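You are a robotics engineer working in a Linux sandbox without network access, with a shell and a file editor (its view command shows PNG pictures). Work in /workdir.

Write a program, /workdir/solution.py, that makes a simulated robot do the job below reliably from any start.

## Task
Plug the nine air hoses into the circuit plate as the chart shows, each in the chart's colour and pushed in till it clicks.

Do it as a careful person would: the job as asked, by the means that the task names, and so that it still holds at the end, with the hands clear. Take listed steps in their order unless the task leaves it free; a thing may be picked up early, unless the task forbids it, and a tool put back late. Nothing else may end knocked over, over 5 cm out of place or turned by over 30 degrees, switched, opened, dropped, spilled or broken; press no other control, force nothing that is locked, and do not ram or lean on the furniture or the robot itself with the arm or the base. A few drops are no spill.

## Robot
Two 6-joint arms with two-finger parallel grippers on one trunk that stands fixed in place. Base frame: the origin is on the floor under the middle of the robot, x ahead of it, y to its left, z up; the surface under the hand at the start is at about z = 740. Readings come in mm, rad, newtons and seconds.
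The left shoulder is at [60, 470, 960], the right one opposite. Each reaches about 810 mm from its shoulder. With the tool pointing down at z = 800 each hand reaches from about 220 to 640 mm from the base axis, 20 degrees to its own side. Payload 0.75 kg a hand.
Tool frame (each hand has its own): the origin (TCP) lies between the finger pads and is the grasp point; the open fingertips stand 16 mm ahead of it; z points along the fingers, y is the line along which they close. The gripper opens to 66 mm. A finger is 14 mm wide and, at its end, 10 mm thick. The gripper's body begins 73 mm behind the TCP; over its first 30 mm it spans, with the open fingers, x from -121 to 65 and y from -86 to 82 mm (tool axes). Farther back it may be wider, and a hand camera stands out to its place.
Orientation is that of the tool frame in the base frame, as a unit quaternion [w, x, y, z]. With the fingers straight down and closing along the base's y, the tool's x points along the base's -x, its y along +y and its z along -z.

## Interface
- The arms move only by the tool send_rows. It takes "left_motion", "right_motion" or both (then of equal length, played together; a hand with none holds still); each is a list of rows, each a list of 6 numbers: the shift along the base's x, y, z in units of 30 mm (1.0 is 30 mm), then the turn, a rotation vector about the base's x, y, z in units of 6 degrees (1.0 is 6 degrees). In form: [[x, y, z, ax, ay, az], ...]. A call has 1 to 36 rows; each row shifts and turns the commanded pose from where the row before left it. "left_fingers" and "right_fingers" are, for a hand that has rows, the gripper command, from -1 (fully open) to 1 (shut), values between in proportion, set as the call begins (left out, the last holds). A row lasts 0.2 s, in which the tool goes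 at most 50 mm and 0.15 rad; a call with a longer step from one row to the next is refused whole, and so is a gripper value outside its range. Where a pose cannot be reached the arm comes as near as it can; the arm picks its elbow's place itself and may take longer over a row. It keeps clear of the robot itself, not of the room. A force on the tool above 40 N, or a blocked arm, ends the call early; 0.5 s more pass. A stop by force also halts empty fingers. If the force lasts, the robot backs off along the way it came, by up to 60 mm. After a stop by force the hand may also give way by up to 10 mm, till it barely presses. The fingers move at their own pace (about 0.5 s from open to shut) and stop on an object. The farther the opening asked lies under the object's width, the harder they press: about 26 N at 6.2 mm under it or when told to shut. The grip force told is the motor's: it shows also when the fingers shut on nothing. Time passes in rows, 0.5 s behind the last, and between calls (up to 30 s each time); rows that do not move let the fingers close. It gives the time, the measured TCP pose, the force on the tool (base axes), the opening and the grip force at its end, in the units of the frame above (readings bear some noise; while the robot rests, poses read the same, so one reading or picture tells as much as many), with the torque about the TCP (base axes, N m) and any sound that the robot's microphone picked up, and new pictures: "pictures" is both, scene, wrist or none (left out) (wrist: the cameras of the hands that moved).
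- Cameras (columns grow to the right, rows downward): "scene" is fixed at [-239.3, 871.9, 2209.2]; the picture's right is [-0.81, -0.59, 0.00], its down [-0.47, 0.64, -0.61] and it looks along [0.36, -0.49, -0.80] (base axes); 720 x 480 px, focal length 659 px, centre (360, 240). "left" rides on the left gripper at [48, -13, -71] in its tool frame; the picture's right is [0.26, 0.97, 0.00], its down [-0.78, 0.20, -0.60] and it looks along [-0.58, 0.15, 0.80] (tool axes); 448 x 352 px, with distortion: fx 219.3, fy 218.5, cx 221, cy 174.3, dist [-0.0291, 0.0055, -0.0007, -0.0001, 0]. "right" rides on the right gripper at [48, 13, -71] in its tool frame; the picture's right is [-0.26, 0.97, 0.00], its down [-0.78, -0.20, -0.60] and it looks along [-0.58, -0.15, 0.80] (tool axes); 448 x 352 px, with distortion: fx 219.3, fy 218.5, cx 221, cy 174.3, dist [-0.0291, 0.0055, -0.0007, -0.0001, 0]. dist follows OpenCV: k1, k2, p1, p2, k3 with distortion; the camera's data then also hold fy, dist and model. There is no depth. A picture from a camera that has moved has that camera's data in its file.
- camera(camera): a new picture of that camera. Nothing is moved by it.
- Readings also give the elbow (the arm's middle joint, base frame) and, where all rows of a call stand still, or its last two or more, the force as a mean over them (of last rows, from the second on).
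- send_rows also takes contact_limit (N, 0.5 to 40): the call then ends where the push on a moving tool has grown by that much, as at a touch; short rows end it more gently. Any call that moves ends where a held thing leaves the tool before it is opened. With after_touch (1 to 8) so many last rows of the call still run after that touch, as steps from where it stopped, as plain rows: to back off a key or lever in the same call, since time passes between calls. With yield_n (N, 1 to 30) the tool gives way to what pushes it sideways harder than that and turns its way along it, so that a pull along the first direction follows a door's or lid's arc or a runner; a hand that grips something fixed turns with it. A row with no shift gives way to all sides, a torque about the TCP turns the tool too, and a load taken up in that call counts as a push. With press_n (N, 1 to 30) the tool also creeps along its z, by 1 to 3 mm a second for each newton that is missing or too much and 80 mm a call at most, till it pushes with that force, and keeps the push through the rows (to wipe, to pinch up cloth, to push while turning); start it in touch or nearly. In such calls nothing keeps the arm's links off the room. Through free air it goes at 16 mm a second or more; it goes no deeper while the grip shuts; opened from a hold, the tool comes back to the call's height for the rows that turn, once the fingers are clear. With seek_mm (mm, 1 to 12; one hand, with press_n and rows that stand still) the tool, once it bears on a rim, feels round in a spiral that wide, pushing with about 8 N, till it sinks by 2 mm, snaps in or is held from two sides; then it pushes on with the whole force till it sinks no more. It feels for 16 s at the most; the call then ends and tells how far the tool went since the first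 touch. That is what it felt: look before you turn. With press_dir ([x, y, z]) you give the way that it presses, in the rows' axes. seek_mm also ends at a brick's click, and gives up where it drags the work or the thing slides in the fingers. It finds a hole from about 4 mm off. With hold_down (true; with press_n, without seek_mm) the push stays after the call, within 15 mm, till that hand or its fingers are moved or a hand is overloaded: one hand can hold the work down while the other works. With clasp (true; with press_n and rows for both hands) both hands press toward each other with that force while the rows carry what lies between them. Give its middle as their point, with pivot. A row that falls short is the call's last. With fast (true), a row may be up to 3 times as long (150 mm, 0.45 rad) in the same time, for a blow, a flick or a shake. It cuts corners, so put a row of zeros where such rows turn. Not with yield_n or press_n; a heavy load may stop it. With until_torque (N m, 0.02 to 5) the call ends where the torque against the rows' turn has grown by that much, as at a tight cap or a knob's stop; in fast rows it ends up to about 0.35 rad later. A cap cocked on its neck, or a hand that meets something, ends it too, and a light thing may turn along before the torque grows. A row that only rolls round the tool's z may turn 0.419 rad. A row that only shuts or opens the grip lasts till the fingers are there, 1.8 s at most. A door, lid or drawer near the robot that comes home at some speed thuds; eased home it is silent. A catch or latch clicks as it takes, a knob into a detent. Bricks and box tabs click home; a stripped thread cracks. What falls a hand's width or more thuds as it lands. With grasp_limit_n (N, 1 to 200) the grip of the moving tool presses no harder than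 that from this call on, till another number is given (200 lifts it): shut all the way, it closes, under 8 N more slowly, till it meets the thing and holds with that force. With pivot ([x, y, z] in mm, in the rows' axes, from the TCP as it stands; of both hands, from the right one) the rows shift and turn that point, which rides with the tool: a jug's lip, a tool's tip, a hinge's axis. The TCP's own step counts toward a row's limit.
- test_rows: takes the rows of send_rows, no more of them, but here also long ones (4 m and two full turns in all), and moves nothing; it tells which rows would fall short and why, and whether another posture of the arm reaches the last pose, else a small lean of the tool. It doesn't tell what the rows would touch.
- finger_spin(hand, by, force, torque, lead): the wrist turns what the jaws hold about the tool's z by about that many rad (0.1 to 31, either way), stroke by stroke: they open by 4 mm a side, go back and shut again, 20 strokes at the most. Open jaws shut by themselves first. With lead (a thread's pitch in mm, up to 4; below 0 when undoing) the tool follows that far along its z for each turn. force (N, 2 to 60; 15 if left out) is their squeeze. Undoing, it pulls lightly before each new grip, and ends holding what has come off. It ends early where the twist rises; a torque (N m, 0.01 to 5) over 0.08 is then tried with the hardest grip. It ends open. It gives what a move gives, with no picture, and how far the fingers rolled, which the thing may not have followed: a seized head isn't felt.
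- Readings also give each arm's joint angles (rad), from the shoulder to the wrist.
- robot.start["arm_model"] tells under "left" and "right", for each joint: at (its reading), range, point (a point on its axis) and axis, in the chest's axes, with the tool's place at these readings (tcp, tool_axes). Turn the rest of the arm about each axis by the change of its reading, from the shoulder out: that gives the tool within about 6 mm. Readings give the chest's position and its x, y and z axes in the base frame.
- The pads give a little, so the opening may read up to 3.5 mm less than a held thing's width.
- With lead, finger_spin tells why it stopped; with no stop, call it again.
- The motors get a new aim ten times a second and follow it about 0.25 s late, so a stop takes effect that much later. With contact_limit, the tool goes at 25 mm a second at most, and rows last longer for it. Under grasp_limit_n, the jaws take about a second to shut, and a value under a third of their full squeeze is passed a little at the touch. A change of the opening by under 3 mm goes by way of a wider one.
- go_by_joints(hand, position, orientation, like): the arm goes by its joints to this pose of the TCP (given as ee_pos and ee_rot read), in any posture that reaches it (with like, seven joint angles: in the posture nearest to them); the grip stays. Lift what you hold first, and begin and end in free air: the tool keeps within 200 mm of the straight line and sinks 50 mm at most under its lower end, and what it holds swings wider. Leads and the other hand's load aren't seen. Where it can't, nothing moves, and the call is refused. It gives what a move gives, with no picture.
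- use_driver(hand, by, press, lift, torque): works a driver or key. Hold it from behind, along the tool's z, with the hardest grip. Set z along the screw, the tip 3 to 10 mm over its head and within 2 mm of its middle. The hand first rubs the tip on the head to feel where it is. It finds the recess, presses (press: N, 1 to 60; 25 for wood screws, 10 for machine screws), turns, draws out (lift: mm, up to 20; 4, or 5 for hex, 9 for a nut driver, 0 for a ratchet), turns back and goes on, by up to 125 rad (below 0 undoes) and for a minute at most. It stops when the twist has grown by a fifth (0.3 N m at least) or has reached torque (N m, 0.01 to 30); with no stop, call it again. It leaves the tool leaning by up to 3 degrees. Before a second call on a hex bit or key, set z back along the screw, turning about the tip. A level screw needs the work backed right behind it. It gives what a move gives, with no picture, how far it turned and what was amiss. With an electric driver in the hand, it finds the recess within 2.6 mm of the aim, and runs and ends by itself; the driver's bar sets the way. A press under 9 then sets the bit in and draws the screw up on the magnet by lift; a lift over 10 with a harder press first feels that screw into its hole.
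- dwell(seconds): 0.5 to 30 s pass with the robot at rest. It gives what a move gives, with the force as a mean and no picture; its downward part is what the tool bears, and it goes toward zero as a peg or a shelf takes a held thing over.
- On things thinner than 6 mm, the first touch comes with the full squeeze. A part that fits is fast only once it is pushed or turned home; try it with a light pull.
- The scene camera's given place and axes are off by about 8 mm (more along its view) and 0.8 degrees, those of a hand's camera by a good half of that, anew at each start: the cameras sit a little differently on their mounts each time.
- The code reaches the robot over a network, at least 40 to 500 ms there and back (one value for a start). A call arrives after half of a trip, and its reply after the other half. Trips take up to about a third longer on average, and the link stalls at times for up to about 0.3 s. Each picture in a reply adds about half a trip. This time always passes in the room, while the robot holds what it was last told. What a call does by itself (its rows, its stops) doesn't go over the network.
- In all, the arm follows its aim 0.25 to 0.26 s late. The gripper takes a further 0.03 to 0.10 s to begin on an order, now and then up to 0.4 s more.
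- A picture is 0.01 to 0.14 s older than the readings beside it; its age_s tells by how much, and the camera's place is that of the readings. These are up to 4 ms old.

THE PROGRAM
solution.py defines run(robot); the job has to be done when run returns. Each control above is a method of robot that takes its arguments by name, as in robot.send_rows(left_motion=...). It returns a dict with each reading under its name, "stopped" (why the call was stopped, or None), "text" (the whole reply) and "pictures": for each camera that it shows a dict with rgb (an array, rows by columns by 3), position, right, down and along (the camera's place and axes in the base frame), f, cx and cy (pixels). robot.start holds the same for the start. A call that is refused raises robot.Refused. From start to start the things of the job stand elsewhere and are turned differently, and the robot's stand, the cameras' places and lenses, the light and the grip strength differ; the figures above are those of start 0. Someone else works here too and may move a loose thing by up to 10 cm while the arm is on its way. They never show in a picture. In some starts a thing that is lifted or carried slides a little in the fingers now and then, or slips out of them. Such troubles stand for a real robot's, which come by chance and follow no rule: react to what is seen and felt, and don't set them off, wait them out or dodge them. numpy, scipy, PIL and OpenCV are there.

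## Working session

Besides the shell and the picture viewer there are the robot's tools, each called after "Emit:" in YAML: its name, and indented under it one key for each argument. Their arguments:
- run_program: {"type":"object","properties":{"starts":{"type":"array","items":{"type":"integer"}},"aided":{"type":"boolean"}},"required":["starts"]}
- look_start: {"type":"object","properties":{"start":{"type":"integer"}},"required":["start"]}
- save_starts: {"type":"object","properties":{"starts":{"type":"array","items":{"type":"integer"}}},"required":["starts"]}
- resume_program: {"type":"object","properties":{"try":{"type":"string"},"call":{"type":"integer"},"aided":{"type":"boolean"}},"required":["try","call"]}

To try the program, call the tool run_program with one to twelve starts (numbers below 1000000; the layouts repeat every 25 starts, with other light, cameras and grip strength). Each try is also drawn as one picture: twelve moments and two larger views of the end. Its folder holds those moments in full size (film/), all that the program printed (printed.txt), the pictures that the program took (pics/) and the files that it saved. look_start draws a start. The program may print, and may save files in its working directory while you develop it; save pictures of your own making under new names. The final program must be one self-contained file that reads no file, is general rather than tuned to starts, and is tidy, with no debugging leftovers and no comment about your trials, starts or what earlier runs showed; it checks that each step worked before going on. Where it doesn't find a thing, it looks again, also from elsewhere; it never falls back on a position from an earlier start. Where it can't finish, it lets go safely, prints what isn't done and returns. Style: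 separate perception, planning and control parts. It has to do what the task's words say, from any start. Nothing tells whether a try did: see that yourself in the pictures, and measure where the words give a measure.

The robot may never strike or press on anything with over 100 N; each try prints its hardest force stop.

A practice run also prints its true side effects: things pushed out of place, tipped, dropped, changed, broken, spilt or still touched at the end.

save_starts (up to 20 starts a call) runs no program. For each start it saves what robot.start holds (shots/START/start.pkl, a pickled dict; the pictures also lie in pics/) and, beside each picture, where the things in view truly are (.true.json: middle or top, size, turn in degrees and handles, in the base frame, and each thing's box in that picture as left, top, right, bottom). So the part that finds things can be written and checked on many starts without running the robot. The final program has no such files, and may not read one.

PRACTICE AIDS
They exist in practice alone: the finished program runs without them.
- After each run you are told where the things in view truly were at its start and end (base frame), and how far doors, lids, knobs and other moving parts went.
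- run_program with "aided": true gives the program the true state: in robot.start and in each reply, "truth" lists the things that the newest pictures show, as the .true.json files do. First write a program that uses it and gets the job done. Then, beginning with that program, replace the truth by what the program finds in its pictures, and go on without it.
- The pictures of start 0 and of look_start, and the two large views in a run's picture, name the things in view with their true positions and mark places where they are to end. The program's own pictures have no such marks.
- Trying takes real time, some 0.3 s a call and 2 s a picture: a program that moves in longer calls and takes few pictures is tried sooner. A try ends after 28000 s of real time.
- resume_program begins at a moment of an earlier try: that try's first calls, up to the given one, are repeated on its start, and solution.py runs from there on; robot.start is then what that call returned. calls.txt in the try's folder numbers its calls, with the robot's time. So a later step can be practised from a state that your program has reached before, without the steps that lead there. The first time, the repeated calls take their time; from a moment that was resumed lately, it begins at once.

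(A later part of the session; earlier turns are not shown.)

```bash
cd /workdir; sed -n 400,700p src/d_plan.py
```

```text
    for plug, hand, angle in itertools.product(plugs, HANDS, (GRIP_ANGLE, GRIP_ANGLE + 0.09, np.pi / 2)):
        grip = table_grip(angle)
        pose = pose_around(Plug(plug.centre, plug.axis * [1, 1, 0]), grip, heading(-plug.axis))
        points = np.array([other.point(s) for other in neighbours if other is not plug for s in (-15, 0, 15)])
        hemmed = shortfall(gaps_to_hand(hand, pose, PICK_OPENING, points), 11).sum() if len(points) else 0
        cost = (scene.crowding(hand, pose, PICK_OPENING) + hemmed + 80 * (angle - GRIP_ANGLE)
                + 30 * (1 - plug.quality) + 150 * plug.doubtful + 2 * abs(heading(-plug.axis)))
        options += [(cost + strain(q, True) + 300 * shortfall(q[2], 0.9), (plug, hand, grip, q)) for q in postures(hand, pose)]
    return cheapest(options)


def plan_pinch(scene, stretches):
    """The easiest way to pinch a lying hose at one of its stretches: cost and (hand, posture)."""
    options = []
    for stretch, hand, tilt in itertools.product(stretches, HANDS, (-0.6, -0.3, 0, 0.3, 0.6)):
        for either in (stretch, stretch.reversed()):
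            pose = pose_around(either, table_grip(np.pi / 2 + tilt), heading(-either.axis))
            options += [(strain(q, True) + 5 * abs(tilt) + scene.crowding(hand, pose, PINCH_OPENING), (hand, q))
                        for q in postures(hand, pose)]
    return cheapest(options)


def plan_retrieval(scene, plug, reaching):
    """The easiest way to take a plug, however it lies, by its barrel or its neck: cost and (plug, hand, grip, posture).

    `reaching` is each hand's cost of getting the plug to its port; a hand that takes the neck leaves that to the other.
    """
    def further(option):
        _, hand, _, q = option
        return sum(scene.crowding(hand, stand_off(forward(hand, q), (back, 0)), PICK_OPENING) for back in (0, 30))

    options = []
    for hand, angle, azimuth in itertools.product(HANDS, GRIP_ANGLE + np.arange(4) * 0.3, np.radians(range(0, 360, 15))):
        for grip, cost in ((table_grip(angle), reaching[hand]), (neck_grip(angle), reaching[OTHER[hand]] + 10)):
            pose = pose_around(plug, grip, azimuth)
            if pose.R[2, 2] < -0.4:
                options += [(cost + 25 * (angle - GRIP_ANGLE) + 30 * (1 - plug.quality) + 60 * plug.doubtful
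                             + strain(q, True), (plug, hand, grip, q)) for q in postures(hand, pose)]
    return cheapest(options, further)


def hanging_pose(length, grip, place, azimuth):
    """The pose of a hand that holds one end of a hose so that the other end's plug hangs near `place`."""
    R = leaning(azimuth, grip_angle(grip) - np.radians(38))
    return Pose(place - HANG_AHEAD * about_z(azimuth)[:, 0] + (length - 28) * UP, R)


def lifted_posture(hand, q, length):
    """The posture, turned from q as little as will do, in which a hand has lifted a picked hose clear of everything."""
    pose, options = forward(hand, q), []
    place = np.r_[pose.p[:2], HANDOVER_Z + length - 28]
    for tilt, inward, roll in itertools.product((0.3, 0.6, 0.9), range(0, 200, 20), (-0.5, 0, 0.5)):
        fingers = leaning(heading(place - SHOULDER[hand]), tilt)[:, 2]
        turn = rotation(unit(np.cross(pose.R[:, 2], fingers)) * angle_between(pose.R[:, 2], fingers))
        lifted = Pose(place - inward * unit(fingers * [1, 1, 0]), turn @ pose.R @ about_z(roll))
        options += [(norm(other - q) + 0.01 * inward + 3 * tilt + 100 * shortfall(other[2], 0.85), other)
                    for other in postures(hand, lifted, 0.1)]
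    return chosen(cheapest(options), 'lift the hose')


def hose_load(scene, colour, grips, anchors):
    """The cost of the hose in hand as a function of the hands' poses and openings."""
    def load(poses, openings):
        ends = [seated_plug(scene.port(name)) for name in anchors] + [AIR_GRIP.carried(poses[hand]) for hand in grips]
        cost = sum(scene.obstruction(grip.carried(poses[hand])) for hand, grip in grips.items())
        if len(ends) == 1:
            hanging = Plug(np.r_[ends[0].point(-HANG_AHEAD)[:2], ends[0].centre[2] - length + 28], -UP)
            cost += scene.obstruction(hanging)
            hose = np.linspace(ends[0].point(-HANG_AHEAD), hanging.centre, 12)
        else:
            cost += tautness(length, ends)
            hose = hose_room(ends, length)
        return cost + sum(3 * entanglement(hand, poses[hand], openings[hand] if hand in grips else FULL_OPENING, hose)
                          for hand in HANDS if len(ends) == 2 or hand not in grips)

    length = free_length(colour, *grips.values()) if grips else 0
    return load if grips else lambda poses, openings: 0.0


def way_back(scene, hand, pose, opening):
    """The poses by which an empty hand draws back along its fingers; it rises first if there is no room behind it."""
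    def at(back, rise):
        return pose.shifted(rise * UP - back * pose.R[:, 2])

    def cost(stages):
        marks = np.vstack([np.linspace(a, b, 2 + 2 // len(stages))[1:] for a, b in zip([(0, 0)] + stages, stages)])
        return 0.2 * stages[-1][1] + 2 * np.mean([scene.crowding(hand, at(*mark), opening) for mark in marks])

    options = [(60, 0)], [(25, 20), (60, 20)], [(15, 40), (60, 40)], [(0, 50), (60, 60)]
    return [at(*stage) for stage in min(options, key=cost)]


def neck_target(plug, neck):
    """The plug to aim a grip by the neck at: one that would hang nearly straight from the neck's place."""
    axis = unit(plug.axis - UP)
    return Plug(neck + NECK * axis, axis)


def stand_off(pose, stage):
    fingers = pose.R[:, 2]
    return pose.shifted(-stage[0] * fingers - stage[1] * unit(fingers * [1, 1, 0]))


class Handover:
    """The holder's posture that lets a plug hang at `place`, and the way the other hand comes for it."""

    def __init__(self, holder, holding, place, grip, azimuth, taking):
        self.holder, self.taker = holder, OTHER[holder]
        self.holding, self.place, self.grip, self.azimuth, self.taking = holding, place, grip, azimuth, taking

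    def suits(self, pose):
        """Whether the taker reaches a pose about as easily as the planned one."""
        q = nearest_posture(self.taker, pose, self.taking)
        return q is not None and strain(q, True) < strain(self.taking, True) + 4

    def clash(self):
        held, taking = forward(self.holder, self.holding), forward(self.taker, self.taking)
        return sum(0.5 * clash({self.holder: held, self.taker: stand_off(taking, stage)},
                               {self.holder: HOLDING, self.taker: FULL_OPENING}) for stage in STAND_OFFS)


def handovers(scene, holder, hold, place, grip, hose=()):
    """The handovers at one place with their costs; hold(place, azimuth) is the holder's pose, `hose` the hose's room."""
    taker, holds, takes = OTHER[holder], [], []
    for azimuth in azimuths(holder, 25, 100, 15):
        pose = hold(place, azimuth)
        holds += [(strain(q) + 2 * scene.crowding(holder, pose, HOLDING) + 3 * entanglement(holder, pose, HOLDING, hose),
                   azimuth, q) for q in postures(holder, pose)]
    for azimuth in azimuths(taker, 25, 115, 15) if holds else []:
        poses = [stand_off(pose_around(Plug(place, -UP), grip, azimuth), stage) for stage in STAND_OFFS]
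        for q in postures(taker, poses[-1]):
            waiting = nearest_posture(taker, poses[0], q)
            if waiting is not None:
                cost = sum(scene.crowding(taker, pose, FULL_OPENING) + entanglement(taker, pose, FULL_OPENING, hose)
                           for pose in poses) / 2
                takes.append((cost + strain(waiting) + 2 * strain(q, True) + 40 * shortfall(abs(q[4]), 0.5)
                              + 20 * shortfall(q[2], 1.0), azimuth, q))
    cost = scene.obstruction(Plug(place, -UP))
    return [(cost + a + b + 10 * shortfall(abs(azimuth - holding_azimuth), 2.4),
             Handover(holder, holding, place, grip, azimuth, taking))
            for a, holding_azimuth, holding in holds for b, azimuth, taking in takes]


def plan_handover(scene, colour, holder, held, grip, site):
    """Where, near `site`, to let a hose hang so that the other hand can take its free end with `grip`."""
    def hold(place, azimuth):
        return hanging_pose(free_length(colour, held), held, place, azimuth)

    places = [np.array([scene.plate.p[0] + x, y, HANDOVER_Z]) for x in (-20, 20, 60) for y in range(-200, 201, 40)]
    return cheapest([(cost + 0.02 * norm((place - site)[:2]), option) for place in places
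                     for cost, option in handovers(scene, holder, hold, place, grip)], Handover.clash)


def plan_anchored_handover(scene, colour, holder, held, name):
    """Where to hold a hose whose other end is in the port `name`, to pass from its neck to its plug or back."""
    def hold(place, azimuth):
        return pose_around(Plug(place, -UP), held, azimuth)

    def ends(place):
        return [seated, Plug(place + (NECK - 6) * UP, -UP)]

    seated, length = seated_plug(scene.port(name)), free_length(colour, NECK_GRIP)
    grip = AIR_GRIP if by_the_neck(held) else NECK_GRIP
    places = [(tautness(length, ends(place)) + 0.002 * shortfall(place[2] - seated.centre[2], 110), place)
              for place in places_round(seated.centre, (50, 75, 100), range(35, 140, 20))]
    return cheapest([(base + cost, option) for base, place in places if base + scene.obstruction(Plug(place, -UP)) < 30
                     for cost, option in handovers(scene, holder, hold, place, grip, hose_room(ends(place), length))],
                    Handover.clash)


class Way:
    """One hand's way down to a port with its plug, and back without it."""

    def __init__(self, scene, hand, name, grip, azimuth, seated):
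        self.hand, self.name, self.grip, self.azimuth, self.seated = hand, name, grip, azimuth, seated
        self.port = scene.port(name)
        pose = forward(hand, seated)
        self.inward = [pose.shifted(rise * UP) for rise in (0, 45, 90)]
        self.outward = [pose.shifted(-back * pose.R[:, 2] + rise * UP)
                        for back, rise in ((0, 0), (30, 0), (60, 0), (60, 45), (60, 90))]

    def over(self, height):
        """The posture that has the hand a height over where the plug is seated."""
        return shifted_posture(self.hand, self.seated, height * UP)

    def crowding(self, scene, after):
        """The cost of this way; `after` is the scene once the plug is in."""
        pushing = forward(self.hand, self.seated + deflection(self.hand, self.seated, -15 * UP))
        return (np.dot([scene.crowding(self.hand, pose, HOLDING) for pose in self.inward], [1, 0.5, 0.3])
                + 0.5 * shortfall(platform_gap(self.hand, pushing, HOLDING), 10)
                + 2 * entanglement(self.hand, self.inward[0], HOLDING, after.hose(self.name))
                + 0.6 * sum((scene if index < 2 else after).crowding(self.hand, pose, RELEASE_OPENING)
                            for index, pose in enumerate(self.outward)))

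    def clash(self, other):
        """The cost of the other hand being at a pose meanwhile."""
        openings = {self.hand: RELEASE_OPENING, OTHER[self.hand]: HOLDING}
        return sum(clash({self.hand: pose, OTHER[self.hand]: other}, openings)
                   for pose in (self.inward[1], self.outward[0], self.outward[3]))


def ways_to(scene, hand, name, grip):
    """A hand's ways to a port as (cost, way), the cheapest first."""
    ways, after = [], scene.with_ports(name)
    for azimuth in azimuths(hand, -20, 130, 7.5):
        pose = pose_around(seated_plug(scene.port(name)), grip, azimuth)
        q = min(postures(hand, pose), key=strain, default=None)
        if q is not None:
            way = Way(scene, hand, name, grip, azimuth, q)
            ways.append((strain(q, True) + strain(way.over(25), True) + way.crowding(scene, after), way))
    return sorted(ways, key=lambda pair: pair[0])


def reaching_costs(scene, name):
    """For each hand, how much harder it is for it to reach a port than for the better one."""
    costs = {hand: min(cheapest(ways_to(scene, hand, name, AIR_GRIP))[0], 1e4) for hand in HANDS}
    return {hand: cost - min(costs.values()) for hand, cost in costs.items()}


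def plan_first_plug(scene, colour, hand, ports, grips):
    """A hand's way to the first of two ports: cost and (way, the posture in which the other hand holds the hose)."""
    other, seated = OTHER[hand], seated_plug(scene.port(ports[0]))
    length, ways = free_length(colour, grips[other]), ways_to(scene, hand, ports[0], grips[hand])[:6]
    stand_in = AIR_GRIP if by_the_neck(grips[other]) else grips[other]

    def crowding(pose, hose):
        return 3 * entanglement(other, pose, HOLDING, hose) + sum(
            weight * scene.crowding(other, pose.shifted(rise * UP), HOLDING)
            + scene.obstruction(grips[other].carried(pose.shifted(rise * UP))) for weight, rise in ((2, 0), (1, 50)))

    options = []
    for place in places_round(seated.centre, (60, 90, 120), range(55, 180, 25)) if ways else []:
        ends = [seated, Plug(place, -UP)]
        cost = (tautness(length, ends) + 0.002 * shortfall(100, slack(length, ends))
                + 0.02 * norm((place - scene.port(ports[1]))[:2]))
        if cost < 30:
            hose = hose_room(ends, length)
            poses = [pose_around(ends[1], stand_in, azimuth) for azimuth in azimuths(other, 10, 110, 20)]
            waits = [(cost + strain(q) + crowding(pose, hose), q) for pose in poses for q in postures(other, pose)]
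            for way_cost, way in ways if waits else []:
                way_cost += 2 * entanglement(hand, way.inward[0], HOLDING, hose)
                options += [(way_cost + wait_cost, (way, q)) for wait_cost, q in waits]
    return cheapest(options, lambda option: option[0].clash(forward(other, option[1])))


def plan_roles(scene, colour, ports):
    """Which hand plugs in where: cost and the two (hand, port) in order. One hand may have to do both."""
    options = []
    for names, hands in itertools.product(itertools.permutations(ports), itertools.product(HANDS, repeat=2)):
        costs = [cheapest(ways_to(before, hand, name, AIR_GRIP))[0]
                 for before, hand, name in zip((scene, scene.with_ports(names[0])), hands, names)]
        options.append((sum(costs) + 8 * (hands[0] == hands[1]), (names, hands, costs[0])))

    def further(option):
        names, (hand, last), counted = option
        grips = {hand: AIR_GRIP, OTHER[hand]: NECK_GRIP if hand == last else AIR_GRIP}
        cost = plan_first_plug(scene, colour, hand, names, grips)[0] - counted
        if hand == last:
            cost += plan_anchored_handover(scene.with_ports(names[0]), colour, OTHER[hand], NECK_GRIP, names[0])[0]
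        return cost

    cost, best = cheapest(options, further)
    return cost, best and list(zip(best[1], best[0]))


class HoleSearch:
    """Where a port's hole probably is, from where the camera puts it, given where the pin has met the rim."""

    STEP = 0.5

    def __init__(self, azimuth):
        marks = np.arange(-6, 6.1, self.STEP)
        ahead, aside = np.meshgrid(marks, marks)
        self.offsets = np.stack([ahead, aside, 0 * ahead], -1) @ about_z(azimuth).T
        spread = ((ahead + 0.7) / 1.3) ** 2 + (aside / 0.8) ** 2
        self.belief = np.exp(-spread / 2) + 0.03 * np.exp(-spread / 12)

    def best(self):
        chance = ndimage.gaussian_filter(self.belief, 1.0 / self.STEP)
        return self.offsets[np.unravel_index(chance.argmax(), chance.shape)]

    def missed(self, landing):
        distance = np.linalg.norm((self.offsets - landing)[..., :2], axis=-1)
        self.belief *= 1 - 0.95 / (1 + np.exp((distance - 1.8) / 0.3))
```

```bash
cd /workdir; awk '/^26[0-9] /{f=1} /^36[0-9] /{f=0} f' runs/031_start91/log.txt | cut -c1-200 | grep -v "camera {" | head -220
```

```text
260 send_rows t=522.6 right n=3 p=[391.1, -50.9, 820.7] F=[-2.4, -5.9, 2.8] w=12.6   
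   # above [-1.53  1.28  5.14] for [-1.   0.5  0. ]
261 send_rows t=523.9 right n=3 p=[391.4, -51.1, 814.3] F=[-3.5, -5.9, 5.8] w=12.6   
   # landing [-1.2   0.84 -1.26]
262 send_rows t=525.0 right n=2 p=[391.5, -50.6, 814.1] F=[-2.6, -6.3, 9.1] w=12.6   
   # push 5 [-1.07  1.25 -1.45]
263 send_rows t=528.7 right n=15 p=[391.7, -50.0, 813.8] F=[-2.8, -1.8, 13.0] w=12.6   
   # push 8 [-0.59  1.73 -1.56]
264 send_rows t=530.5 right n=6 p=[391.8, -49.5, 820.4] F=[0.0, 1.6, -3.9] w=12.6   
265 send_rows t=532.2 right n=5 p=[393.8, -51.1, 832.6] F=[1.3, 7.0, -5.7] w=12.6   
   # held [-1.1  0.3 11.9] ax[0.89 0.01 0.46] q0.75 ang 62.4 port True [ 0.9  -0.6  -0.23]
267 send_rows t=534.3 right n=4 p=[392.8, -52.9, 824.1] F=[-2.3, -5.5, 2.3] w=12.6   
268 send_rows t=535.4 right n=2 p=[393.2, -52.0, 817.9] F=[-2.2, -4.8, 2.9] w=12.6   
   # above [1.4  0.01 3.23] for [1.5 0.  0. ]
269 send_rows t=536.5 right n=2 p=[393.5, -52.5, 814.4] F=[-1.3, -4.4, 5.4] w=12.6   
   # landing [ 1.71 -0.5  -0.26]
270 send_rows t=537.5 right n=2 p=[393.6, -52.0, 814.2] F=[-1.3, -4.4, 8.1] w=12.6   
   # push 5 [ 1.93  0.08 -0.41]
271 send_rows t=541.2 right n=15 p=[394.1, -50.9, 813.9] F=[-3.0, -1.3, 11.6] w=12.6   
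   # push 8 [ 2.64  1.24 -0.57]
272 send_rows t=543.1 right n=6 p=[394.5, -49.9, 824.3] F=[2.1, 4.2, -5.0] w=12.6   
273 send_rows t=544.2 right n=2 p=[391.2, -52.4, 823.9] F=[3.3, 7.0, -6.3] w=12.6   
274 send_rows t=545.7 right n=4 p=[389.3, -53.8, 819.9] F=[-0.2, 0.8, 2.0] w=12.6   
   # above [-2.46 -1.32  5.29] for [-1.5 -1.5  0. ]
275 send_rows t=546.8 right n=2 p=[389.6, -53.9, 814.1] F=[-3.3, -7.5, 7.7] w=12.6   
   # landing [-2.17 -1.55 -0.52]
276 send_rows t=547.9 right n=2 p=[389.6, -53.5, 813.9] F=[-3.7, -4.6, 9.0] w=12.6   
   # push 5 [-1.99 -1.36 -0.66]
277 send_rows t=551.6 right n=15 p=[386.6, -51.6, 811.6] F=[-0.9, 0.6, 7.3] w=12.6   
   # push 8 [-4.93  0.56 -2.94]
278 send_rows t=552.7 right n=2 p=[386.7, -51.8, 810.3] F=[0.3, 2.0, 11.5] w=12.6   
   # push 11 [-4.71  0.38 -4.16]
279 send_rows t=553.8 right n=2 p=[386.5, -51.6, 809.5] F=[-1.7, -1.9, 16.6] w=12.6   
   # push 13 [-4.63  0.46 -4.79]
280 send_rows t=557.5 right n=15 p=[386.1, -51.8, 808.8] F=[-2.4, -3.7, 17.1] w=12.6   
   # push 15 [-4.69  0.15 -5.27]
281 send_rows t=561.2 right n=15 p=[385.9, -51.5, 808.3] F=[-2.8, -5.5, 21.9] w=12.6   
   # push 17 [-4.58  0.03 -5.57]
282 send_rows t=564.8 right n=14 p=[385.8, -51.3, 807.6] F=[-1.8, -3.3, 21.2] w=12.6   
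   # push 17 [-4.36 -0.05 -6.07]
283 send_rows t=567.0 right n=8 p=[385.5, -51.5, 808.4] F=[7.9, 11.1, -15.0] w=12.6   
284 send_rows t=568.1 right n=2 p=[385.8, -50.1, 817.9] F=[1.5, 1.5, -4.3] w=12.6   
285 send_rows t=569.5 right n=3 p=[390.6, -51.3, 822.6] F=[0.1, 0.3, -4.8] w=12.6   
286 send_rows t=571.0 right n=4 p=[392.1, -49.9, 822.2] F=[-3.0, -5.7, 3.0] w=12.6   
   # above [0.41 2.44 7.58] for [1.  1.5 0. ]
287 send_rows t=572.4 right n=3 p=[391.9, -50.4, 814.4] F=[-3.3, -5.4, 6.7] w=12.6   
   # landing [ 0.08  1.92 -0.33]
288 send_rows t=573.4 right n=2 p=[392.0, -50.2, 814.1] F=[-1.9, -4.3, 9.8] w=12.6   
   # push 5 [ 0.27  2.16 -0.53]
289 send_rows t=577.1 right n=15 p=[392.0, -49.8, 814.0] F=[-1.4, -3.7, 11.4] w=12.6   
   # push 8 [ 0.44  2.37 -0.51]
290 send_rows t=579.0 right n=6 p=[390.7, -50.1, 823.0] F=[0.6, 2.6, -4.8] w=12.6   
291 send_rows t=580.5 right n=4 p=[394.2, -50.2, 834.2] F=[1.7, 7.0, -5.0] w=12.6   
   # held [-1.2  0.3 12. ] ax[0.88 0.02 0.47] q0.71 ang 61.8 port True [-0.06 -0.7   0.03]
293 send_rows t=582.4 right n=4 p=[392.9, -51.4, 825.9] F=[-1.6, -3.3, 2.6] w=12.6   
294 send_rows t=583.5 right n=2 p=[393.4, -51.5, 819.2] F=[-1.4, -4.6, 2.9] w=12.6   
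   # above [2.78 0.39 4.11] for [3. 1. 0.]
295 send_rows t=584.8 right n=3 p=[393.8, -52.0, 814.3] F=[-2.4, -6.0, 7.9] w=12.6   
   # landing [ 3.39 -0.12 -0.67]
296 send_rows t=585.9 right n=2 p=[394.4, -51.1, 814.3] F=[-0.9, -3.3, 7.7] w=12.6   
   # push 5 [ 4.02  1.11 -0.63]
297 send_rows t=589.6 right n=15 p=[394.4, -50.4, 814.0] F=[-0.9, -1.4, 11.7] w=12.6   
   # push 8 [ 4.29  1.78 -0.78]
298 send_rows t=591.5 right n=6 p=[394.6, -49.8, 824.6] F=[3.2, 4.7, -5.0] w=12.6   
299 send_rows t=592.6 right n=2 p=[391.3, -54.1, 825.2] F=[3.0, 6.5, -5.2] w=12.6   
300 send_rows t=594.1 right n=4 p=[390.3, -54.5, 821.3] F=[-1.3, -2.9, 2.4] w=12.6   
   # above [-0.37 -1.94  6.23] for [ 0. -2.  0.]
301 send_rows t=595.5 right n=3 p=[390.1, -54.6, 814.2] F=[-3.7, -5.7, 7.1] w=12.6   
   # landing [-0.59 -1.98 -0.9 ]
302 send_rows t=596.5 right n=2 p=[390.1, -54.4, 814.1] F=[-2.4, -3.6, 9.5] w=12.6   
   # push 5 [-0.38 -1.91 -0.91]
303 send_rows t=600.2 right n=15 p=[390.2, -53.9, 813.5] F=[-4.1, -1.3, 12.2] w=12.6   
   # push 8 [ 0.03 -1.57 -1.33]
304 send_rows t=602.1 right n=6 p=[390.5, -52.9, 822.6] F=[1.9, 4.3, -5.1] w=12.6   
305 send_rows t=603.4 right n=3 p=[384.3, -52.4, 824.1] F=[2.3, 6.3, -6.5] w=12.6   
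306 send_rows t=604.9 right n=4 p=[383.6, -53.4, 819.2] F=[-1.6, -5.1, 2.0] w=12.6   
   # above [-7.1  -0.79  4.1 ] for [-6. -0.  0.]
307 send_rows t=606.2 right n=3 p=[386.2, -51.8, 813.7] F=[-1.7, -3.0, 4.8] w=12.6   
   # landing [-4.4   0.77 -1.42]
308 send_rows t=607.3 right n=2 p=[386.3, -51.8, 811.8] F=[0.1, -1.4, 6.9] w=12.6   
   # push 5 [-4.27  0.56 -3.25]
309 send_rows t=608.4 right n=2 p=[386.3, -51.7, 810.9] F=[-2.5, -2.7, 11.3] w=12.6   
   # push 8 [-4.13  0.61 -4.1 ]
310 send_rows t=609.5 right n=2 p=[386.4, -51.9, 809.9] F=[-2.7, -5.7, 16.0] w=12.6   
   # push 11 [-3.9   0.35 -5.01]
311 send_rows t=610.5 right n=2 p=[386.1, -51.5, 809.4] F=[-3.3, -4.2, 18.4] w=12.6   
   # push 13 [-3.96  0.65 -5.38]
312 send_rows t=614.2 right n=15 p=[386.1, -51.5, 808.4] F=[-4.0, -6.3, 20.6] w=12.6   
   # push 15 [-3.55  0.39 -6.1 ]
313 send_rows t=615.3 right n=2 p=[385.9, -51.2, 808.2] F=[-3.5, -7.0, 22.8] w=12.6   
   # push 17 [-3.53  0.37 -6.16]
314 send_rows t=618.8 right n=14 p=[385.4, -50.9, 807.9] F=[-3.5, -4.1, 22.7] w=12.6   
   # push 17 [-3.62  0.29 -6.17]
315 send_rows t=621.1 right n=8 p=[384.9, -51.3, 808.9] F=[7.1, 12.6, -14.5] w=12.6   
316 send_rows t=622.1 right n=2 p=[385.9, -50.0, 819.8] F=[1.2, 4.5, -5.0] w=12.6   
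   # TROUBLE Setback: the plug does not click into V4
   # >> regroup
317 dwell t=623.8  {'seconds': 1.0}  
318 send_rows t=625.9 right n=7 p=[386.2, -51.1, 857.5] F=[3.2, 6.8, -5.0] w=12.6   
   # CHECKPOINT 319 319
   # >> bring_second right V4
320 send_rows t=629.9 right n=8 p=[392.6, -46.1, 896.8] F=[-2.9, -7.8, 1.2] w=12.6   
   # >> plug_in
321 send_rows t=632.5 right n=9 p=[392.5, -47.6, 832.6] F=[-0.8, -1.5, 3.0] w=12.6   
   # held [-1.8  0.3 12.5] ax[0.81 0.01 0.58] q0.88 ang 54.4 port True [ 0.61 -0.41 -0.34]
323 send_rows t=634.4 right n=2 p=[390.0, -45.3, 824.6] F=[-2.2, -5.1, 1.6] w=12.6   
324 send_rows t=635.6 right n=2 p=[390.6, -44.9, 821.7] F=[-1.9, -2.9, 2.9] w=12.6   
   # above [-0.64  0.62  6.01] for [-0.5 -0.   0. ]
325 send_rows t=636.9 right n=3 p=[390.1, -45.1, 813.7] F=[-1.6, -1.2, 5.8] w=12.6   
   # landing [-0.93  0.29 -1.93]
326 send_rows t=637.9 right n=2 p=[389.9, -45.0, 811.3] F=[-3.2, -6.7, 9.0] w=12.6   
   # push 5 [-0.88  0.59 -4.24]
327 send_rows t=639.0 right n=2 p=[390.2, -44.7, 810.1] F=[-4.9, -8.6, 14.0] w=12.6   
   # push 8 [-0.62  0.76 -5.44]
328 send_rows t=640.1 right n=2 p=[390.5, -44.9, 806.6] F=[-3.2, -7.6, 15.0] w=12.6   {'heard': 'snap'}
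   # push 11 [-0.27  0.46 -8.9 ]
   # SEATED V4 right 0 [-0.93  0.29 -1.93] [-0.41  0.34 -8.9 ]
329 send_rows t=641.6 right n=4 p=[390.3, -44.9, 806.8] F=[0.4, 1.3, -1.0] w=12.6   
   # >> let_go right
330 send_rows t=643.2 right n=3 p=[390.3, -45.0, 806.8] F=[0.4, 3.8, -1.2] w=26.6 {'right_fingers': 0.21212121212121215}  
331 send_rows t=645.3 right n=7 p=[343.5, -28.2, 841.6] F=[0.3, 0.5, -3.9] w=26.6   
332 send_rows t=649.1 right n=15 p=[330.7, -330.0, 1035.2] F=[4.9, 3.1, 0.2] w=26.6   
   # >> begin yellow ('R2', 'V12')
   # CHECKPOINT 332 332
   # >> find_hose
333 send_rows t=655.2 right n=9 p=[350.4, -414.9, 891.7] F=[-5.5, -1.3, 0.2] w=65.9 {'right_fingers': -1.0}  
335 send_rows t=658.3 left n=9 p=[352.0, 274.1, 891.9] F=[-5.5, 3.0, -0.3] w=65.4 {'left_fingers': -1.0}  
337 send_rows t=661.7 left n=6 p=[294.2, 178.9, 889.2] F=[-2.8, 4.0, 1.1] w=65.4 {'left_fingers': -1.0}  
   # PICK 6.58 [376.7 221.3 744.6] ax[-1.    0.06  0.08] q0.94 ang -85.4 left 54.0 False
   # >> pick left
339 send_rows t=665.6 right n=9 p=[329.0, -328.7, 1033.5] F=[3.9, 2.7, 0.7] w=65.9   
340 send_rows t=668.2 left n=9 p=[383.2, 220.8, 805.2] F=[-6.1, 3.0, 2.0] w=27.2 {'left_fingers': 0.1515151515151515}  
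342 send_rows t=670.5 left n=6 p=[384.3, 219.4, 769.3] F=[-7.1, 3.8, 1.9] w=27.2   
   # >> settle left
344 send_rows t=672.1 left n=2 p=[381.5, 222.9, 759.8] F=[7.5, -5.3, -3.7] w=27.2   
345 send_rows t=673.2 left n=2 p=[382.0, 222.6, 761.4] F=[6.9, -4.1, -4.2] w=27.2   
   # left [-0.   -0.42  0.4  -0.    0.25  0.21]
   # >> settle left
346 send_rows t=674.5 left n=3 p=[382.3, 221.6, 760.2] F=[-4.7, 2.2, 2.1] w=27.2   
347 send_rows t=675.6 left n=2 p=[383.3, 221.3, 757.6] F=[-4.7, 2.4, 3.7] w=27.4   
   # left [-1.3   0.88 -0.8   0.17  0.14  0.03]
   # >> close left
348 send_rows t=677.0 left n=3 p=[383.7, 221.8, 757.6] F=[-6.6, 4.7, 5.1] w=12.7 {'left_fingers': 1.0}  
   # expected [ 0.9  0.2 13.8] ax[0.81 0.   0.59] q1.00 ang 53.9 got [ 1.1 -0.1 13.4] ax[0.83 0.   0.56] q0.77 ang 55.6
350 send_rows t=679.8 left n=8 p=[406.8, 222.2, 826.8] F=[0.7, -0.6, -4.2] w=12.7   
   # >> lift left
351 send_rows t=684.3 left n=18 p=[405.5, 223.5, 1155.7] F=[6.6, -4.8, 4.6] w=12.7   
   # CHECKPOINT 351 351
   # >> hand_over
352 send_rows t=688.2 left n=12 p=[338.5, 61.2, 1155.5] F=[-4.5, 8.9, -7.5] w=12.7   
353 send_rows t=693.1 right n=21 p=[421.8, -83.7, 1046.7] F=[-7.6, -3.8, -1.4] w=65.9 {'right_fingers': -1.0}  
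   # hanging [381.8   3.2 978. ] ax[-0.07  0.32 -0.94] q0.96 ang -175.6
355 send_rows t=696.0 right n=8 p=[406.2, -38.6, 986.9] F=[1.0, 0.1, 2.5] w=65.9   
   # hanging [379.6  11.5 979.3] ax[ 0.01  0.   -1.  ] q0.96 ang 179.5
357 send_rows t=698.7 right n=7 p=[387.3, 5.3, 985.9] F=[-6.2, -5.7, -1.1] w=65.9   
   # hanging [381.4   4.7 978. ] ax[ 0.06 -0.13 -0.99] q0.94 ang 176.4
359 dwell t=700.9  {'seconds': 1.0}  
```

```bash
cd /workdir; awk '/^4[6-9][0-9] /{f=1} /^68[0-9] /{f=0} f' runs/031_start97/log.txt | cut -c1-200 | grep  "#" | grep -v "above\|CHECK" | awk '/push/{printf "%s ", $3 $4 $5 $6 $7; next} {print}' | cut -c1-330 | head -150
```

```text
   # >> hand_over
   # hanging [ 338.9   42.6 1000.2] ax[-0.27 -0.56 -0.78] q0.92 ang -161.0
   # hanging [334.3  31.3 998.3] ax[-0.17 -0.15 -0.97] q1.00 ang -170.1
   # hanging [333.9  28.7 998.5] ax[-0.22 -0.23 -0.95] q0.92 ang -167.0
   # hanging [335.1  30.8 998.4] ax[-0.23 -0.28 -0.93] q1.00 ang -166.1
   # >> settle left
   # left [-0.21  0.09  1.16 -0.75  0.21  0.03]
   # >> close left
   # expected [-2.1  1.2  8.4] ax[0.81 0.01 0.59] q1.00 ang 53.7 got [-1.3  0.5  8.9] ax[ 0.8 -0.   0.6] q0.79 ang 53.3
   # >> bring_first left ('V14', 'S2')
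   # >> plug_in
   # held [-1.1  0.8  9.7] ax[ 0.8  -0.01  0.6 ] q1.00 ang 53.3 port True [-0.2  -0.01 -0.33]
   # landing [-1.24 -0.66 -2.74]
5[-1.090.66-3.78] 8[-1.160.27-5.36] 11[-0.950.15-8.76]    # SEATED V14 left 0 [-1.24 -0.66 -2.74] [-0.75 -0.6  -8.76]
   # >> let_go left
   # >> bring_second right S2
   # >> plug_in
   # held [1.1 0.9 6.8] ax[0.84 0.05 0.55] q0.46 ang 56.9 port True [-0.13 -0.05 -0.34]
   # landing [0.31 0.66 0.04]
5[0.21.64-0.38] 8[1.593.85-0.3    # landing [-1.72 -0.02 -0.21]
5[-1.01-0.29-0.43] 8[-0.722.7-0.63]    # landing [ 1.29 -1.39 -0.04]
5[2.220.34-0.46] 8[6.96-2.96-8.84]    # held [1.7 0.9 6. ] ax[0.84 0.04 0.55] q0.58 ang 56.9 port True [-0.2   0.15 -0.27]
   # landing [-3.06  0.05 -0.82]
5[-2.49-1.34-1.03] 8[-2.69-0.71-1.21]    # landing [-1.25 -0.73 -0.47]
5[-0.44-0.65-0.13] 8[0.160.9-0.54]    # landing [ 3.14  0.82 -0.44]
5[4.072.87-2.11] 8[4.962.27-6.36] 11[1.337.04-7.24]    # held [1.1 0.9 6.5] ax[0.84 0.03 0.55] q0.60 ang 56.9 port True [-0.04 -0.01 -0.09]
   # landing [-0.5   2.44 -0.18]
5[-1.252.31-0.51] 8[-0.564.87-0.62]    # landing [-5.45  0.93 -1.16]
5[-4.57-1.94-4.19] 8[-4.5-1.97-5.43] 11[-4.38-1.93-5.76] 13[-4.35-1.86-7.12] 15[-4.3-1.81-7.33] 17[-3.86-1.4-7.86] 17[-3.83-1.45-7.91]    # landing [-3.63 -1.06 -1.54]
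5[-3.95-1.81-4.11] 8[-3.96-1.62-6.14] 11[-3.88-1.52-7.15] 13[-3.79-1.6-7.46] 15[-3.77-1.58-7.7] 17[-3.62-1.44-7.81] 17[-3.57-1.28-7.87]    # TROUBLE Setback: the plug does not click into S2
   # >> regroup
   # >> bring_second right S2
   # >> plug_in
   # held [-0.2  0.7  7. ] ax[0.85 0.   0.53] q0.58 ang 57.9 port True [-0.07 -0.08 -0.24]
   # landing [-0.42 -0.8  -0.39]
5[0.480.37-0.23] 8[1.492.17-0.24]    # landing [-3.12  0.25 -1.07]
5[-2.34-1.8-3.84] 8[-2.36-1.87-5.44] 11[-2.49-1.79-6.57] 13[-2.35-1.72-7.11] 15[-1.92-1.62-7.56] 17[-1.83-1.57-7.78] 17[-1.64-1.68-7.86]    # landing [ 0.34  0.07 -0.28]
5[0.511.27-0.43] 8[1.352.37-0.56]    # held [3.6 1.2 2.8] ax[0.87 0.01 0.49] q0.56 ang 60.6 port True [ 0.   -0.14 -0.19]
   # landing [-1.44  1.2  -1.29]
5[-0.281.13-2.74] 8[3.49-2.71-10.27] 11[4.13-2.11-10.36] 13[5.29-0.57-10.56] 15[7.88-1.03-14.35]    # landing [ 1.25 -1.94 -5.2 ]
5[3.27-1.09-10.37] 8[3.71-0.67-10.62] 11[5.070.88-10.9 13[7.760.42-14.42]    # landing [ 1.35 -0.02 -5.42]
5[2.960.06-10.42] 8[3.751.-10.68] 11[7.240.53-14.19]    # held [3.6 1.3 1.9] ax[ 0.87 -0.01  0.49] q0.56 ang 60.8 port True [-0.03 -0.02 -0.08]
   # landing [-2.87 -3.29 -1.48]
5[0.4-3.93-1.87] 8[3.69-7.26-10.24]    # landing [-1.88 -1.04 -1.34]
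5[2.9-5.23-9.05] 8[4.49-5.6-10.26]    # landing [ 2.09  0.29 -4.91]
5[1.860.48-10.18] 8[2.511.15-10.59] 11[3.812.47-10.59] 13[6.132.11-14.21]    # TROUBLE Setback: the plug does not click into S2
   # >> regroup
   # >> bring_second right S2
   # >> plug_in
   # held [-0.7  1.1  7.1] ax[0.88 0.03 0.48] q0.60 ang 61.1 port True [ 0.01 -0.11 -0.16]
   # landing [-0.61  0.16 -0.76]
5[-0.360.52-0.67] 8[0.092.09-1.08]    # landing [-3.49  1.36 -1.68]
5[-3.55-1.09-3.83] 8[-3.51-1.05-5.77] 11[-3.45-1.41-7.08] 13[-3.24-1.02-7.71] 15[-3.11-1.02-8.19] 17[-2.92-0.92-8.31] 17[-2.84-1.01-8.47]    # SEATED S2 right 1 [-3.49  1.36 -1.68] [-2.82  1.05 -8.47]
   # >> let_go right
   # >> begin blue ('P1', 'S1')
   # >> find_hose
```

```bash
cd /workdir; cat src/c_plugs.py; grep -B1 "# held" runs/031_start97/log.txt | grep -A1 "^[56][0-9][0-9] camera" | cut -c1-120; grep -B1 "# held" runs/031_start91/log.txt | grep -A1 "^[23][0-9][0-9] camera" | cut -c1-120
```

```text
# =============================================================================
# Perception: plugs and hoses
# =============================================================================

# The barrel's outline as (place along the axis, radius); the pin is at the positive end.
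BARREL_PROFILE = [(-BARREL_HALF, BARREL_RADIUS - 2.1), (2.2 - BARREL_HALF, BARREL_RADIUS),
                  (BARREL_HALF - 1.3, BARREL_RADIUS), (BARREL_HALF, BARREL_RADIUS - 1.3)]


class Plug:
    """The middle of a plug's barrel and the direction in which its pin points."""

    def __init__(self, centre, axis, quality=0.0, doubtful=False):
        self.centre = np.array(centre, float)
        self.axis = unit(axis)
        self.quality = quality      # the share of its outline that the pictures bear out
        self.doubtful = doubtful    # no hose is clearly seen to leave just one of its ends

    def point(self, along):
        return self.centre + np.multiply.outer(along, self.axis)

    @property
    def tip(self):
        return self.point(BARREL_HALF + PIN_LENGTH)

    @property
    def tail(self):
        return self.point(-BARREL_HALF - FERRULE_LENGTH)

    def carried(self, pose):
        """The same plug, given in the frame `pose`, in that frame's parent."""
        return Plug(pose.to_world(self.centre), pose.R @ self.axis, self.quality)

    def reversed(self):
        return Plug(self.centre, -self.axis, self.quality)

    def surface(self):
        across = CIRCLE[:, :2] @ np.array(perpendiculars(self.axis))
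        return np.vstack([self.point(along) + radius * across for along, radius in BARREL_PROFILE])


def outline(picture, plug, count=48):
    """Evenly spread points of the barrel's silhouette and their outward normals in the picture."""
    points = plug.surface()
    hull = cv2.convexHull(picture.project(points).astype(np.float32), returnPoints=False)[:, 0]
    points = points[np.r_[hull, hull[0]]]
    pixels = picture.project(points)
    run = np.r_[0, np.cumsum(np.linalg.norm(np.diff(pixels, axis=0), axis=1))]
    marks = (np.arange(count) + 0.5) * run[-1] / count
    spread = np.stack([np.interp(marks, run, coordinate) for coordinate in points.T], 1)
    tangents = np.diff(pixels, axis=0)[np.clip(np.searchsorted(run, marks) - 1, 0, len(hull) - 1)]
    normals = tangents[:, ::-1] * [1, -1] / (np.linalg.norm(tangents, axis=1, keepdims=True) + 1e-9)
    outward = np.sign(np.sum(normals * (picture.project(spread) - pixels.mean(0)), axis=1))
    return spread, normals * outward[:, None]


def find_edges(picture, colour, pixels, normals, reach):
    """How far along each normal the colour ends; NaN where it does not within `reach` pixels."""
    offsets = np.arange(-reach - 3, reach + 3.1, 0.5)
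    lines = pixels[:, None] + offsets[None, :, None] * normals[:, None]
    purity, colours = sample(picture.purity(colour), lines), sample(picture.colours, lines)
    drop = (purity[:, :-12] + purity[:, 3:-9] - purity[:, 9:-3] - purity[:, 12:]) / 2
    best = np.argmax(drop - 0.25 * (offsets[6:-6] / reach) ** 2, axis=1)
    rows = np.arange(len(pixels))
    window = colours[rows[:, None], best[:, None] + np.arange(1, 12)]
    contrast = window[:, 0] - window[:, -1]
    strength = np.sum(contrast ** 2, axis=1)
    inside = np.einsum('nkc,nc->nk', window - window[:, -1:], contrast) / (strength[:, None] + 1e-6)
    edge = offsets[best + 1] + 0.5 * (np.clip(inside, 0, 1).sum(1) - 0.5)
    seen = (drop[rows, best] > 0.3) & (strength > 12 ** 2) & np.all((pixels > 2) & (pixels < picture.size - 3), 1)
    return np.where(seen, edge, np.nan)


def fit_plug(pictures, colour, guess, prior, reach=6):
    """Fit the barrel's silhouette to the pictures. prior(plug) lists errors in standard deviations."""
    plug = guess
    for span in (reach, reach, 4, 3, 3):
        edges = []
        for picture in pictures:
            points, normals = outline(picture, plug)
            pixels = picture.project(points)
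            offsets = find_edges(picture, colour, pixels, normals, span)
            seen = np.isfinite(offsets)
            edges.append((picture, points[seen] - plug.centre, normals[seen],
                          (pixels + offsets[:, None] * normals)[seen]))
        turns = np.array(perpendiculars(plug.axis))

        def moved(x):
            return Plug(plug.centre + x[:3], rotation(x[3:] @ turns) @ plug.axis)

        def misfit(x):
            turn = rotation(x[3:] @ turns)
            return np.concatenate([np.sum((picture.project(plug.centre + x[:3] + arms @ turn.T) - found) * normals, 1)
                                   for picture, arms, normals, found in edges])

        step = robust_fit(lambda x: misfit(x) / (span / 6), [8, 8, 8, 0.3, 0.3], 3, lambda x: prior(moved(x)))
        agreeing = np.sum(np.abs(misfit(step)) < 1.0)
        plug = moved(step)
    plug.quality = agreeing / (48 * len(pictures))
    return plug


def barrel_blobs(picture, colour):
    """Thick patches of a hose's colour: centre pixel, long direction, width and length in pixels."""
    mask = (cv2.GaussianBlur(picture.purity(colour), (0, 0), 0.7) > 0.55).astype(np.uint8)
    mask = ndimage.binary_fill_holes(mask, np.ones((3, 3))) & (
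        cv2.morphologyEx(mask, cv2.MORPH_CLOSE, np.ones((5, 5), np.uint8)) > 0)
    thickness = cv2.distanceTransform(mask.astype(np.uint8), cv2.DIST_L2, cv2.DIST_MASK_PRECISE)
    unclaimed, blobs = thickness.copy(), []
    while unclaimed.max() > 2.2 and len(blobs) < 30:
        row, column = np.unravel_index(unclaimed.argmax(), unclaimed.shape)
        radius = float(unclaimed[row, column])
        labels, _ = ndimage.label(unclaimed > 0.62 * radius, np.ones((3, 3)))
        core = labels == labels[row, column]
        body = cv2.distanceTransform((~core).astype(np.uint8), cv2.DIST_L2, 5) < 0.62 * radius + 0.5
        unclaimed[cv2.dilate(body.astype(np.uint8), np.ones((3, 3), np.uint8)) > 0] = 0
        pixels = np.argwhere(body & mask)[:, ::-1].astype(float)
        variances, directions = np.linalg.eigh(np.cov(pixels.T))
        blobs.append((pixels.mean(0), directions[:, 1], 2 * radius - 0.5, np.sqrt(12 * variances[1])))
    return blobs


def hose_evidence(picture, colour, plug):
    """How clearly a hose of the colour leaves the plug's tail, from 0 to 1."""
    across = unit(np.cross(plug.axis, plug.centre - picture.pose.p))
    fans = [plug.tail + np.outer(np.arange(3, 16, 2), unit(slant * across - plug.axis))
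            for slant in np.linspace(-0.5, 0.5, 9)]
    return float(sample(picture.purity(colour), picture.project(np.array(fans))).mean(1).max())


def pin_forward(pictures, colour, plug):
    """The plug turned so that its hose leaves the tail, which is seldom the lower end."""
    margin = np.mean([hose_evidence(picture, colour, plug) - hose_evidence(picture, colour, plug.reversed())
                      for picture in pictures]) - 0.6 * plug.axis[2]
    return Plug(plug.centre, plug.axis if margin > 0 else -plug.axis, plug.quality, abs(margin) < 0.4)


def lying_prior(plug):
    return np.array([(plug.centre[2] - TABLE_Z - BARREL_RADIUS - 0.5) / 1.5, plug.axis[2] / 0.05])


def lying_plugs(picture, colour):
    """The plugs of a colour that lie on the table."""
    plugs = []
    for pixel, direction, width, length in barrel_blobs(picture, colour):
        centre, ahead = picture.on_level([pixel, pixel + direction], TABLE_Z + BARREL_RADIUS)
        size = width * picture.depth(centre) / picture.focal[0] / (2 * BARREL_RADIUS)
        if 0.7 < size < 1.4 and length > 1.1 * width:
            plug = fit_plug([picture], colour, Plug(centre, ahead - centre), lying_prior, 4)
            plug = fit_plug([picture], colour, pin_forward([picture], colour, plug), lying_prior, 3)
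            whole = picture.shows(plug.point(np.array([-BARREL_HALF, BARREL_HALF]))).all()
            if whole and plug.quality > 0.6 and abs(plug.axis[2]) < 0.35:
                plugs.append(pin_forward([picture], colour, plug))
    return plugs


def hose_stretches(picture, colour, plug):
    """The straight stretches of the hose that leaves a lying plug, each given as a plug lying in its place."""
    labels, _ = ndimage.label(picture.purity(colour) > 0.4, np.ones((3, 3)))
    pixels = np.argwhere(labels)
    if not len(pixels):
        return []
    points, labels = picture.on_level(pixels[:, ::-1], TABLE_Z + 3), labels[tuple(pixels.T)]
    start = np.linalg.norm(points - plug.point(-BARREL_HALF - FERRULE_LENGTH - 12), axis=1) < 12
    points, found = points[np.isin(labels, labels[start])], []
    for point in points:
        if all(norm(point - other.centre) > 10 for other in found):
            near = points[np.linalg.norm(points - point, axis=1) < 15, :2]
            variances, directions = np.linalg.eigh(np.cov(near.T, bias=True))
            if variances[0] < 2.3 ** 2 and variances[1] > 7.5 ** 2:
                found.append(Plug(np.r_[near.mean(0), TABLE_Z + BARREL_RADIUS], np.r_[directions[:, 1], 0]))
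    return found


def near_prior(expected, shift, turn):
    return lambda plug: np.r_[(plug.centre - expected.centre) / shift, (plug.axis - expected.axis) / turn]


def looks_like(picture, plug, other):
    """Whether two plugs are the same, given that a picture says little about distance."""
    sight, apart = other.centre - picture.pose.p, plug.centre - other.centre
    return norm(np.cross(unit(sight), apart)) < 10 and norm(apart) < 0.3 * norm(sight)


def loose_plugs(pictures, colour, seated):
    """The plugs of a colour, in any position, that two pictures from different places show besides the `seated` ones."""
    plugs, origins = [], np.array([picture.pose.p for picture in pictures])
    for blobs in itertools.product(*(barrel_blobs(picture, colour) for picture in pictures)):
        rays = np.array([picture.rays([blob[0], blob[0] + blob[1]]) for picture, blob in zip(pictures, blobs)])
        depths = np.linalg.lstsq(rays[:, 0].T * [1, -1], origins[1] - origins[0], rcond=None)[0]
        points = origins + depths[:, None] * rays[:, 0]
        sizes = depths * [blob[2] for blob in blobs] / pictures[0].focal[0] / (2 * BARREL_RADIUS)
        if norm(points[0] - points[1]) < 8 and norm(points[0] - origins[0]) < 350 and np.all((sizes > 0.65) & (sizes < 1.5)):
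            sight, across = unit(rays[0, 0]), unit(rays[0, 1] - rays[0, 0])
            guesses = [Plug(points.mean(0), np.cos(tilt) * across + np.sin(tilt) * sight) for tilt in (-1, -0.5, 0, 0.5, 1)]
            plug = max((fit_plug(pictures, colour, guess, near_prior(guess, 10, 1), 4) for guess in guesses),
                       key=lambda fit: fit.quality)
            plug = pin_forward(pictures, colour, plug)
            plugs.append(pin_forward(pictures, colour, fit_plug(pictures, colour, plug, near_prior(plug, 10, 1), 3)))
    return [plug for plug in plugs if plug.quality > 0.67
            and not any(all(looks_like(picture, plug, other) for picture in pictures) for other in seated)]


def shows_barrel(picture, colour, plug):
    """Whether a picture has the colour all over the pin's half of a barrel, which hides the mouth of its port."""
    across = unit(np.cross(plug.axis, plug.centre - picture.pose.p))
    points = plug.point(np.linspace(0, BARREL_HALF, 6)) + np.multiply.outer([[-3.5], [0], [3.5]], across)
    coloured = sample(picture.purity(colour), picture.project(points)) > 0.35
    return picture.shows(points).all() and coloured.mean() > 0.85


def neck_place(pictures, colour, plug, distance):
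    """Where to pinch a plug's hose: a distance behind the barrel's middle, or nearer if the hose bends away before."""
    sides, marks = np.array(perpendiculars(plug.axis)), np.arange(-1.95, 2, 0.13) + 0.01
    bends = np.array([bend for bend in itertools.product(marks, marks) if norm(bend) < 2.2])
    runs = np.arange(2, 39, 2.0)
    spreads = np.array([np.clip((runs - first) / length, 0, 1) for first, length in ((0, 38), (8, 22), (8, 12), (16, 12))])
    angles = np.linalg.norm(bends, axis=1)[:, None, None]
    turns = angles * spreads
    steps = np.sin(turns)[..., None] * (bends @ sides / angles[:, 0])[:, None, None] - np.cos(turns)[..., None] * plug.axis
    curves = plug.tail + 2.0 * np.cumsum(steps, axis=2)
    score = -0.1 * np.sum((bends - sides @ UP) ** 2, axis=1)[:, None] - [0, 0.01, 0.02, 0.02]
    for picture in pictures:
        tinted = cv2.GaussianBlur(picture.purity(colour), (0, 0), 2.5)
        score += np.stack([sample(tinted, picture.project(curves[:, index])).mean(1) for index in range(len(spreads))], 1)
    best = np.unravel_index(score.argmax(), score.shape)
    behind = runs + BARREL_HALF + FERRULE_LENGTH
    return curves[best][(behind <= distance - 6) | (behind <= distance) & (turns[best] < 0.8)][-1]


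def believed(tilt):
    """A picture says little about a tilt towards the camera, so only a large one is believed."""
    return tilt ** 3 / (tilt ** 2 + 0.1 ** 2)


def guess_plugs(picture, colour):
    """Plugs that would explain the thick patches of a colour, placed by their apparent size, pin down."""
    guesses = []
    for pixel, direction, width, length in barrel_blobs(picture, colour):
        if width > 7 and length < 3.5 * width:
            ray, ahead = picture.rays([pixel, pixel + direction])
            centre = picture.pose.p + ray * 2 * BARREL_RADIUS * picture.focal[0] / width * np.sqrt(norm(ray))
            edge_on = unit(np.cross(ray, ahead))
            guesses.append(Plug(centre, edge_on[2] * edge_on - UP if length > 1.3 * width else -UP))
    return guesses


def hanging_plug(picture, colour, expected, tolerance, seated=()):
    """The plug, none of the `seated` ones, that hangs within `tolerance` mm of where it is expected, or None."""
    ahead, plugs = unit((expected.centre - picture.pose.p) * [1, 1, 0]), []
    for guess in [expected] + guess_plugs(picture, colour):
        if norm(guess.centre - expected.centre) < tolerance + 30:
            free = fit_plug([picture], colour, guess, lambda plug: plug.axis[:2] / 0.15)
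            tilt = believed(free.axis @ ahead)
            start = Plug(free.centre, free.axis + (tilt - free.axis @ ahead) * ahead)
            plugs.append(fit_plug([picture], colour, start, lambda plug: (plug.axis[None] @ ahead - tilt) / 0.01, 3))
    return max((plug for plug in plugs if plug.quality > 0.5 and norm(plug.centre - expected.centre) < tolerance
                and not any(looks_like(picture, plug, other) for other in seated)),
               key=lambda plug: plug.quality - norm(plug.centre - expected.centre) / 100, default=None)


def held_plug(picture, colour, tool, expected):
    """The plug between the fingers, in the tool's frame, fitted from where it is expected there."""
    def fit(start, axis, spread):
        def prior(plug):
            local = plug.carried(tool.inverse())
            slip = local.centre - expected.centre
            return np.r_[local.centre[1] / 0.7, local.axis[1] / 0.02, slip @ expected.axis / 6,
                         np.cross(slip, expected.axis)[1] / 1.5, np.cross(local.axis, axis)[1] / spread]

        return fit_plug([picture], colour, start.carried(tool), prior).carried(tool.inverse())

    kept = fit(expected, expected.axis, 0.008)
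    if kept.quality < 0.6:
        kept = max([kept] + [fit(Plug(expected.point(slip), expected.axis), expected.axis, 0.008) for slip in (-5, 5)],
                   key=lambda plug: plug.quality - 0.015 * norm(plug.centre - expected.centre))
    free = fit(kept, expected.axis, 0.1)
    turned = fit(free, about_y(believed(np.cross(expected.axis, free.axis)[1])) @ expected.axis, 0.008)
    return turned if turned.quality > 0.55 else kept
513 camera {'camera': 'right'}
   # held [1.7 0.9 6. ] ax[0.84 0.04 0.55] q0.58 ang 56.9 port True [-0.2   0.15 -0.27]
--
534 camera {'camera': 'right'}
   # held [1.1 0.9 6.5] ax[0.84 0.03 0.55] q0.60 ang 56.9 port True [-0.04 -0.01 -0.09]
--
570 camera {'camera': 'right'}
   # held [-0.2  0.7  7. ] ax[0.85 0.   0.53] q0.58 ang 57.9 port True [-0.07 -0.08 -0.24]
--
597 camera {'camera': 'right'}
   # held [3.6 1.2 2.8] ax[0.87 0.01 0.49] q0.56 ang 60.6 port True [ 0.   -0.14 -0.19]
--
626 camera {'camera': 'right'}
   # held [3.6 1.3 1.9] ax[ 0.87 -0.01  0.49] q0.56 ang 60.8 port True [-0.03 -0.02 -0.08]
--
656 camera {'camera': 'right'}
   # held [-0.7  1.1  7.1] ax[0.88 0.03 0.48] q0.60 ang 61.1 port True [ 0.01 -0.11 -0.16]
230 camera {'camera': 'left'}
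   # held [ 1.2  0.4 10.4] ax[ 0.82 -0.    0.58] q0.90 ang 54.7 port True [-0.13  0.14 -0.34]
--
244 camera {'camera': 'right'}
   # held [ 0.5  0.4 10.9] ax[ 0.89 -0.    0.45] q0.65 ang 63.3 port True [ 0.18 -0.13 -0.11]
--
266 camera {'camera': 'right'}
   # held [-1.1  0.3 11.9] ax[0.89 0.01 0.46] q0.75 ang 62.4 port True [ 0.9  -0.6  -0.23]
--
292 camera {'camera': 'right'}
   # held [-1.2  0.3 12. ] ax[0.88 0.02 0.47] q0.71 ang 61.8 port True [-0.06 -0.7   0.03]
--
322 camera {'camera': 'right'}
   # held [-1.8  0.3 12.5] ax[0.81 0.01 0.58] q0.88 ang 54.4 port True [ 0.61 -0.41 -0.34]
--
373 camera {'camera': 'right'}
   # held [-0.4  0.5  9.5] ax[0.82 0.02 0.57] q0.69 ang 55.0 port True [ 0.38 -0.06  0.42]
--
387 camera {'camera': 'left'}
   # held [ 1.3  0.5 12.8] ax[0.84 0.   0.54] q0.94 ang 57.0 port True [-0.45  0.21  0.28]
```

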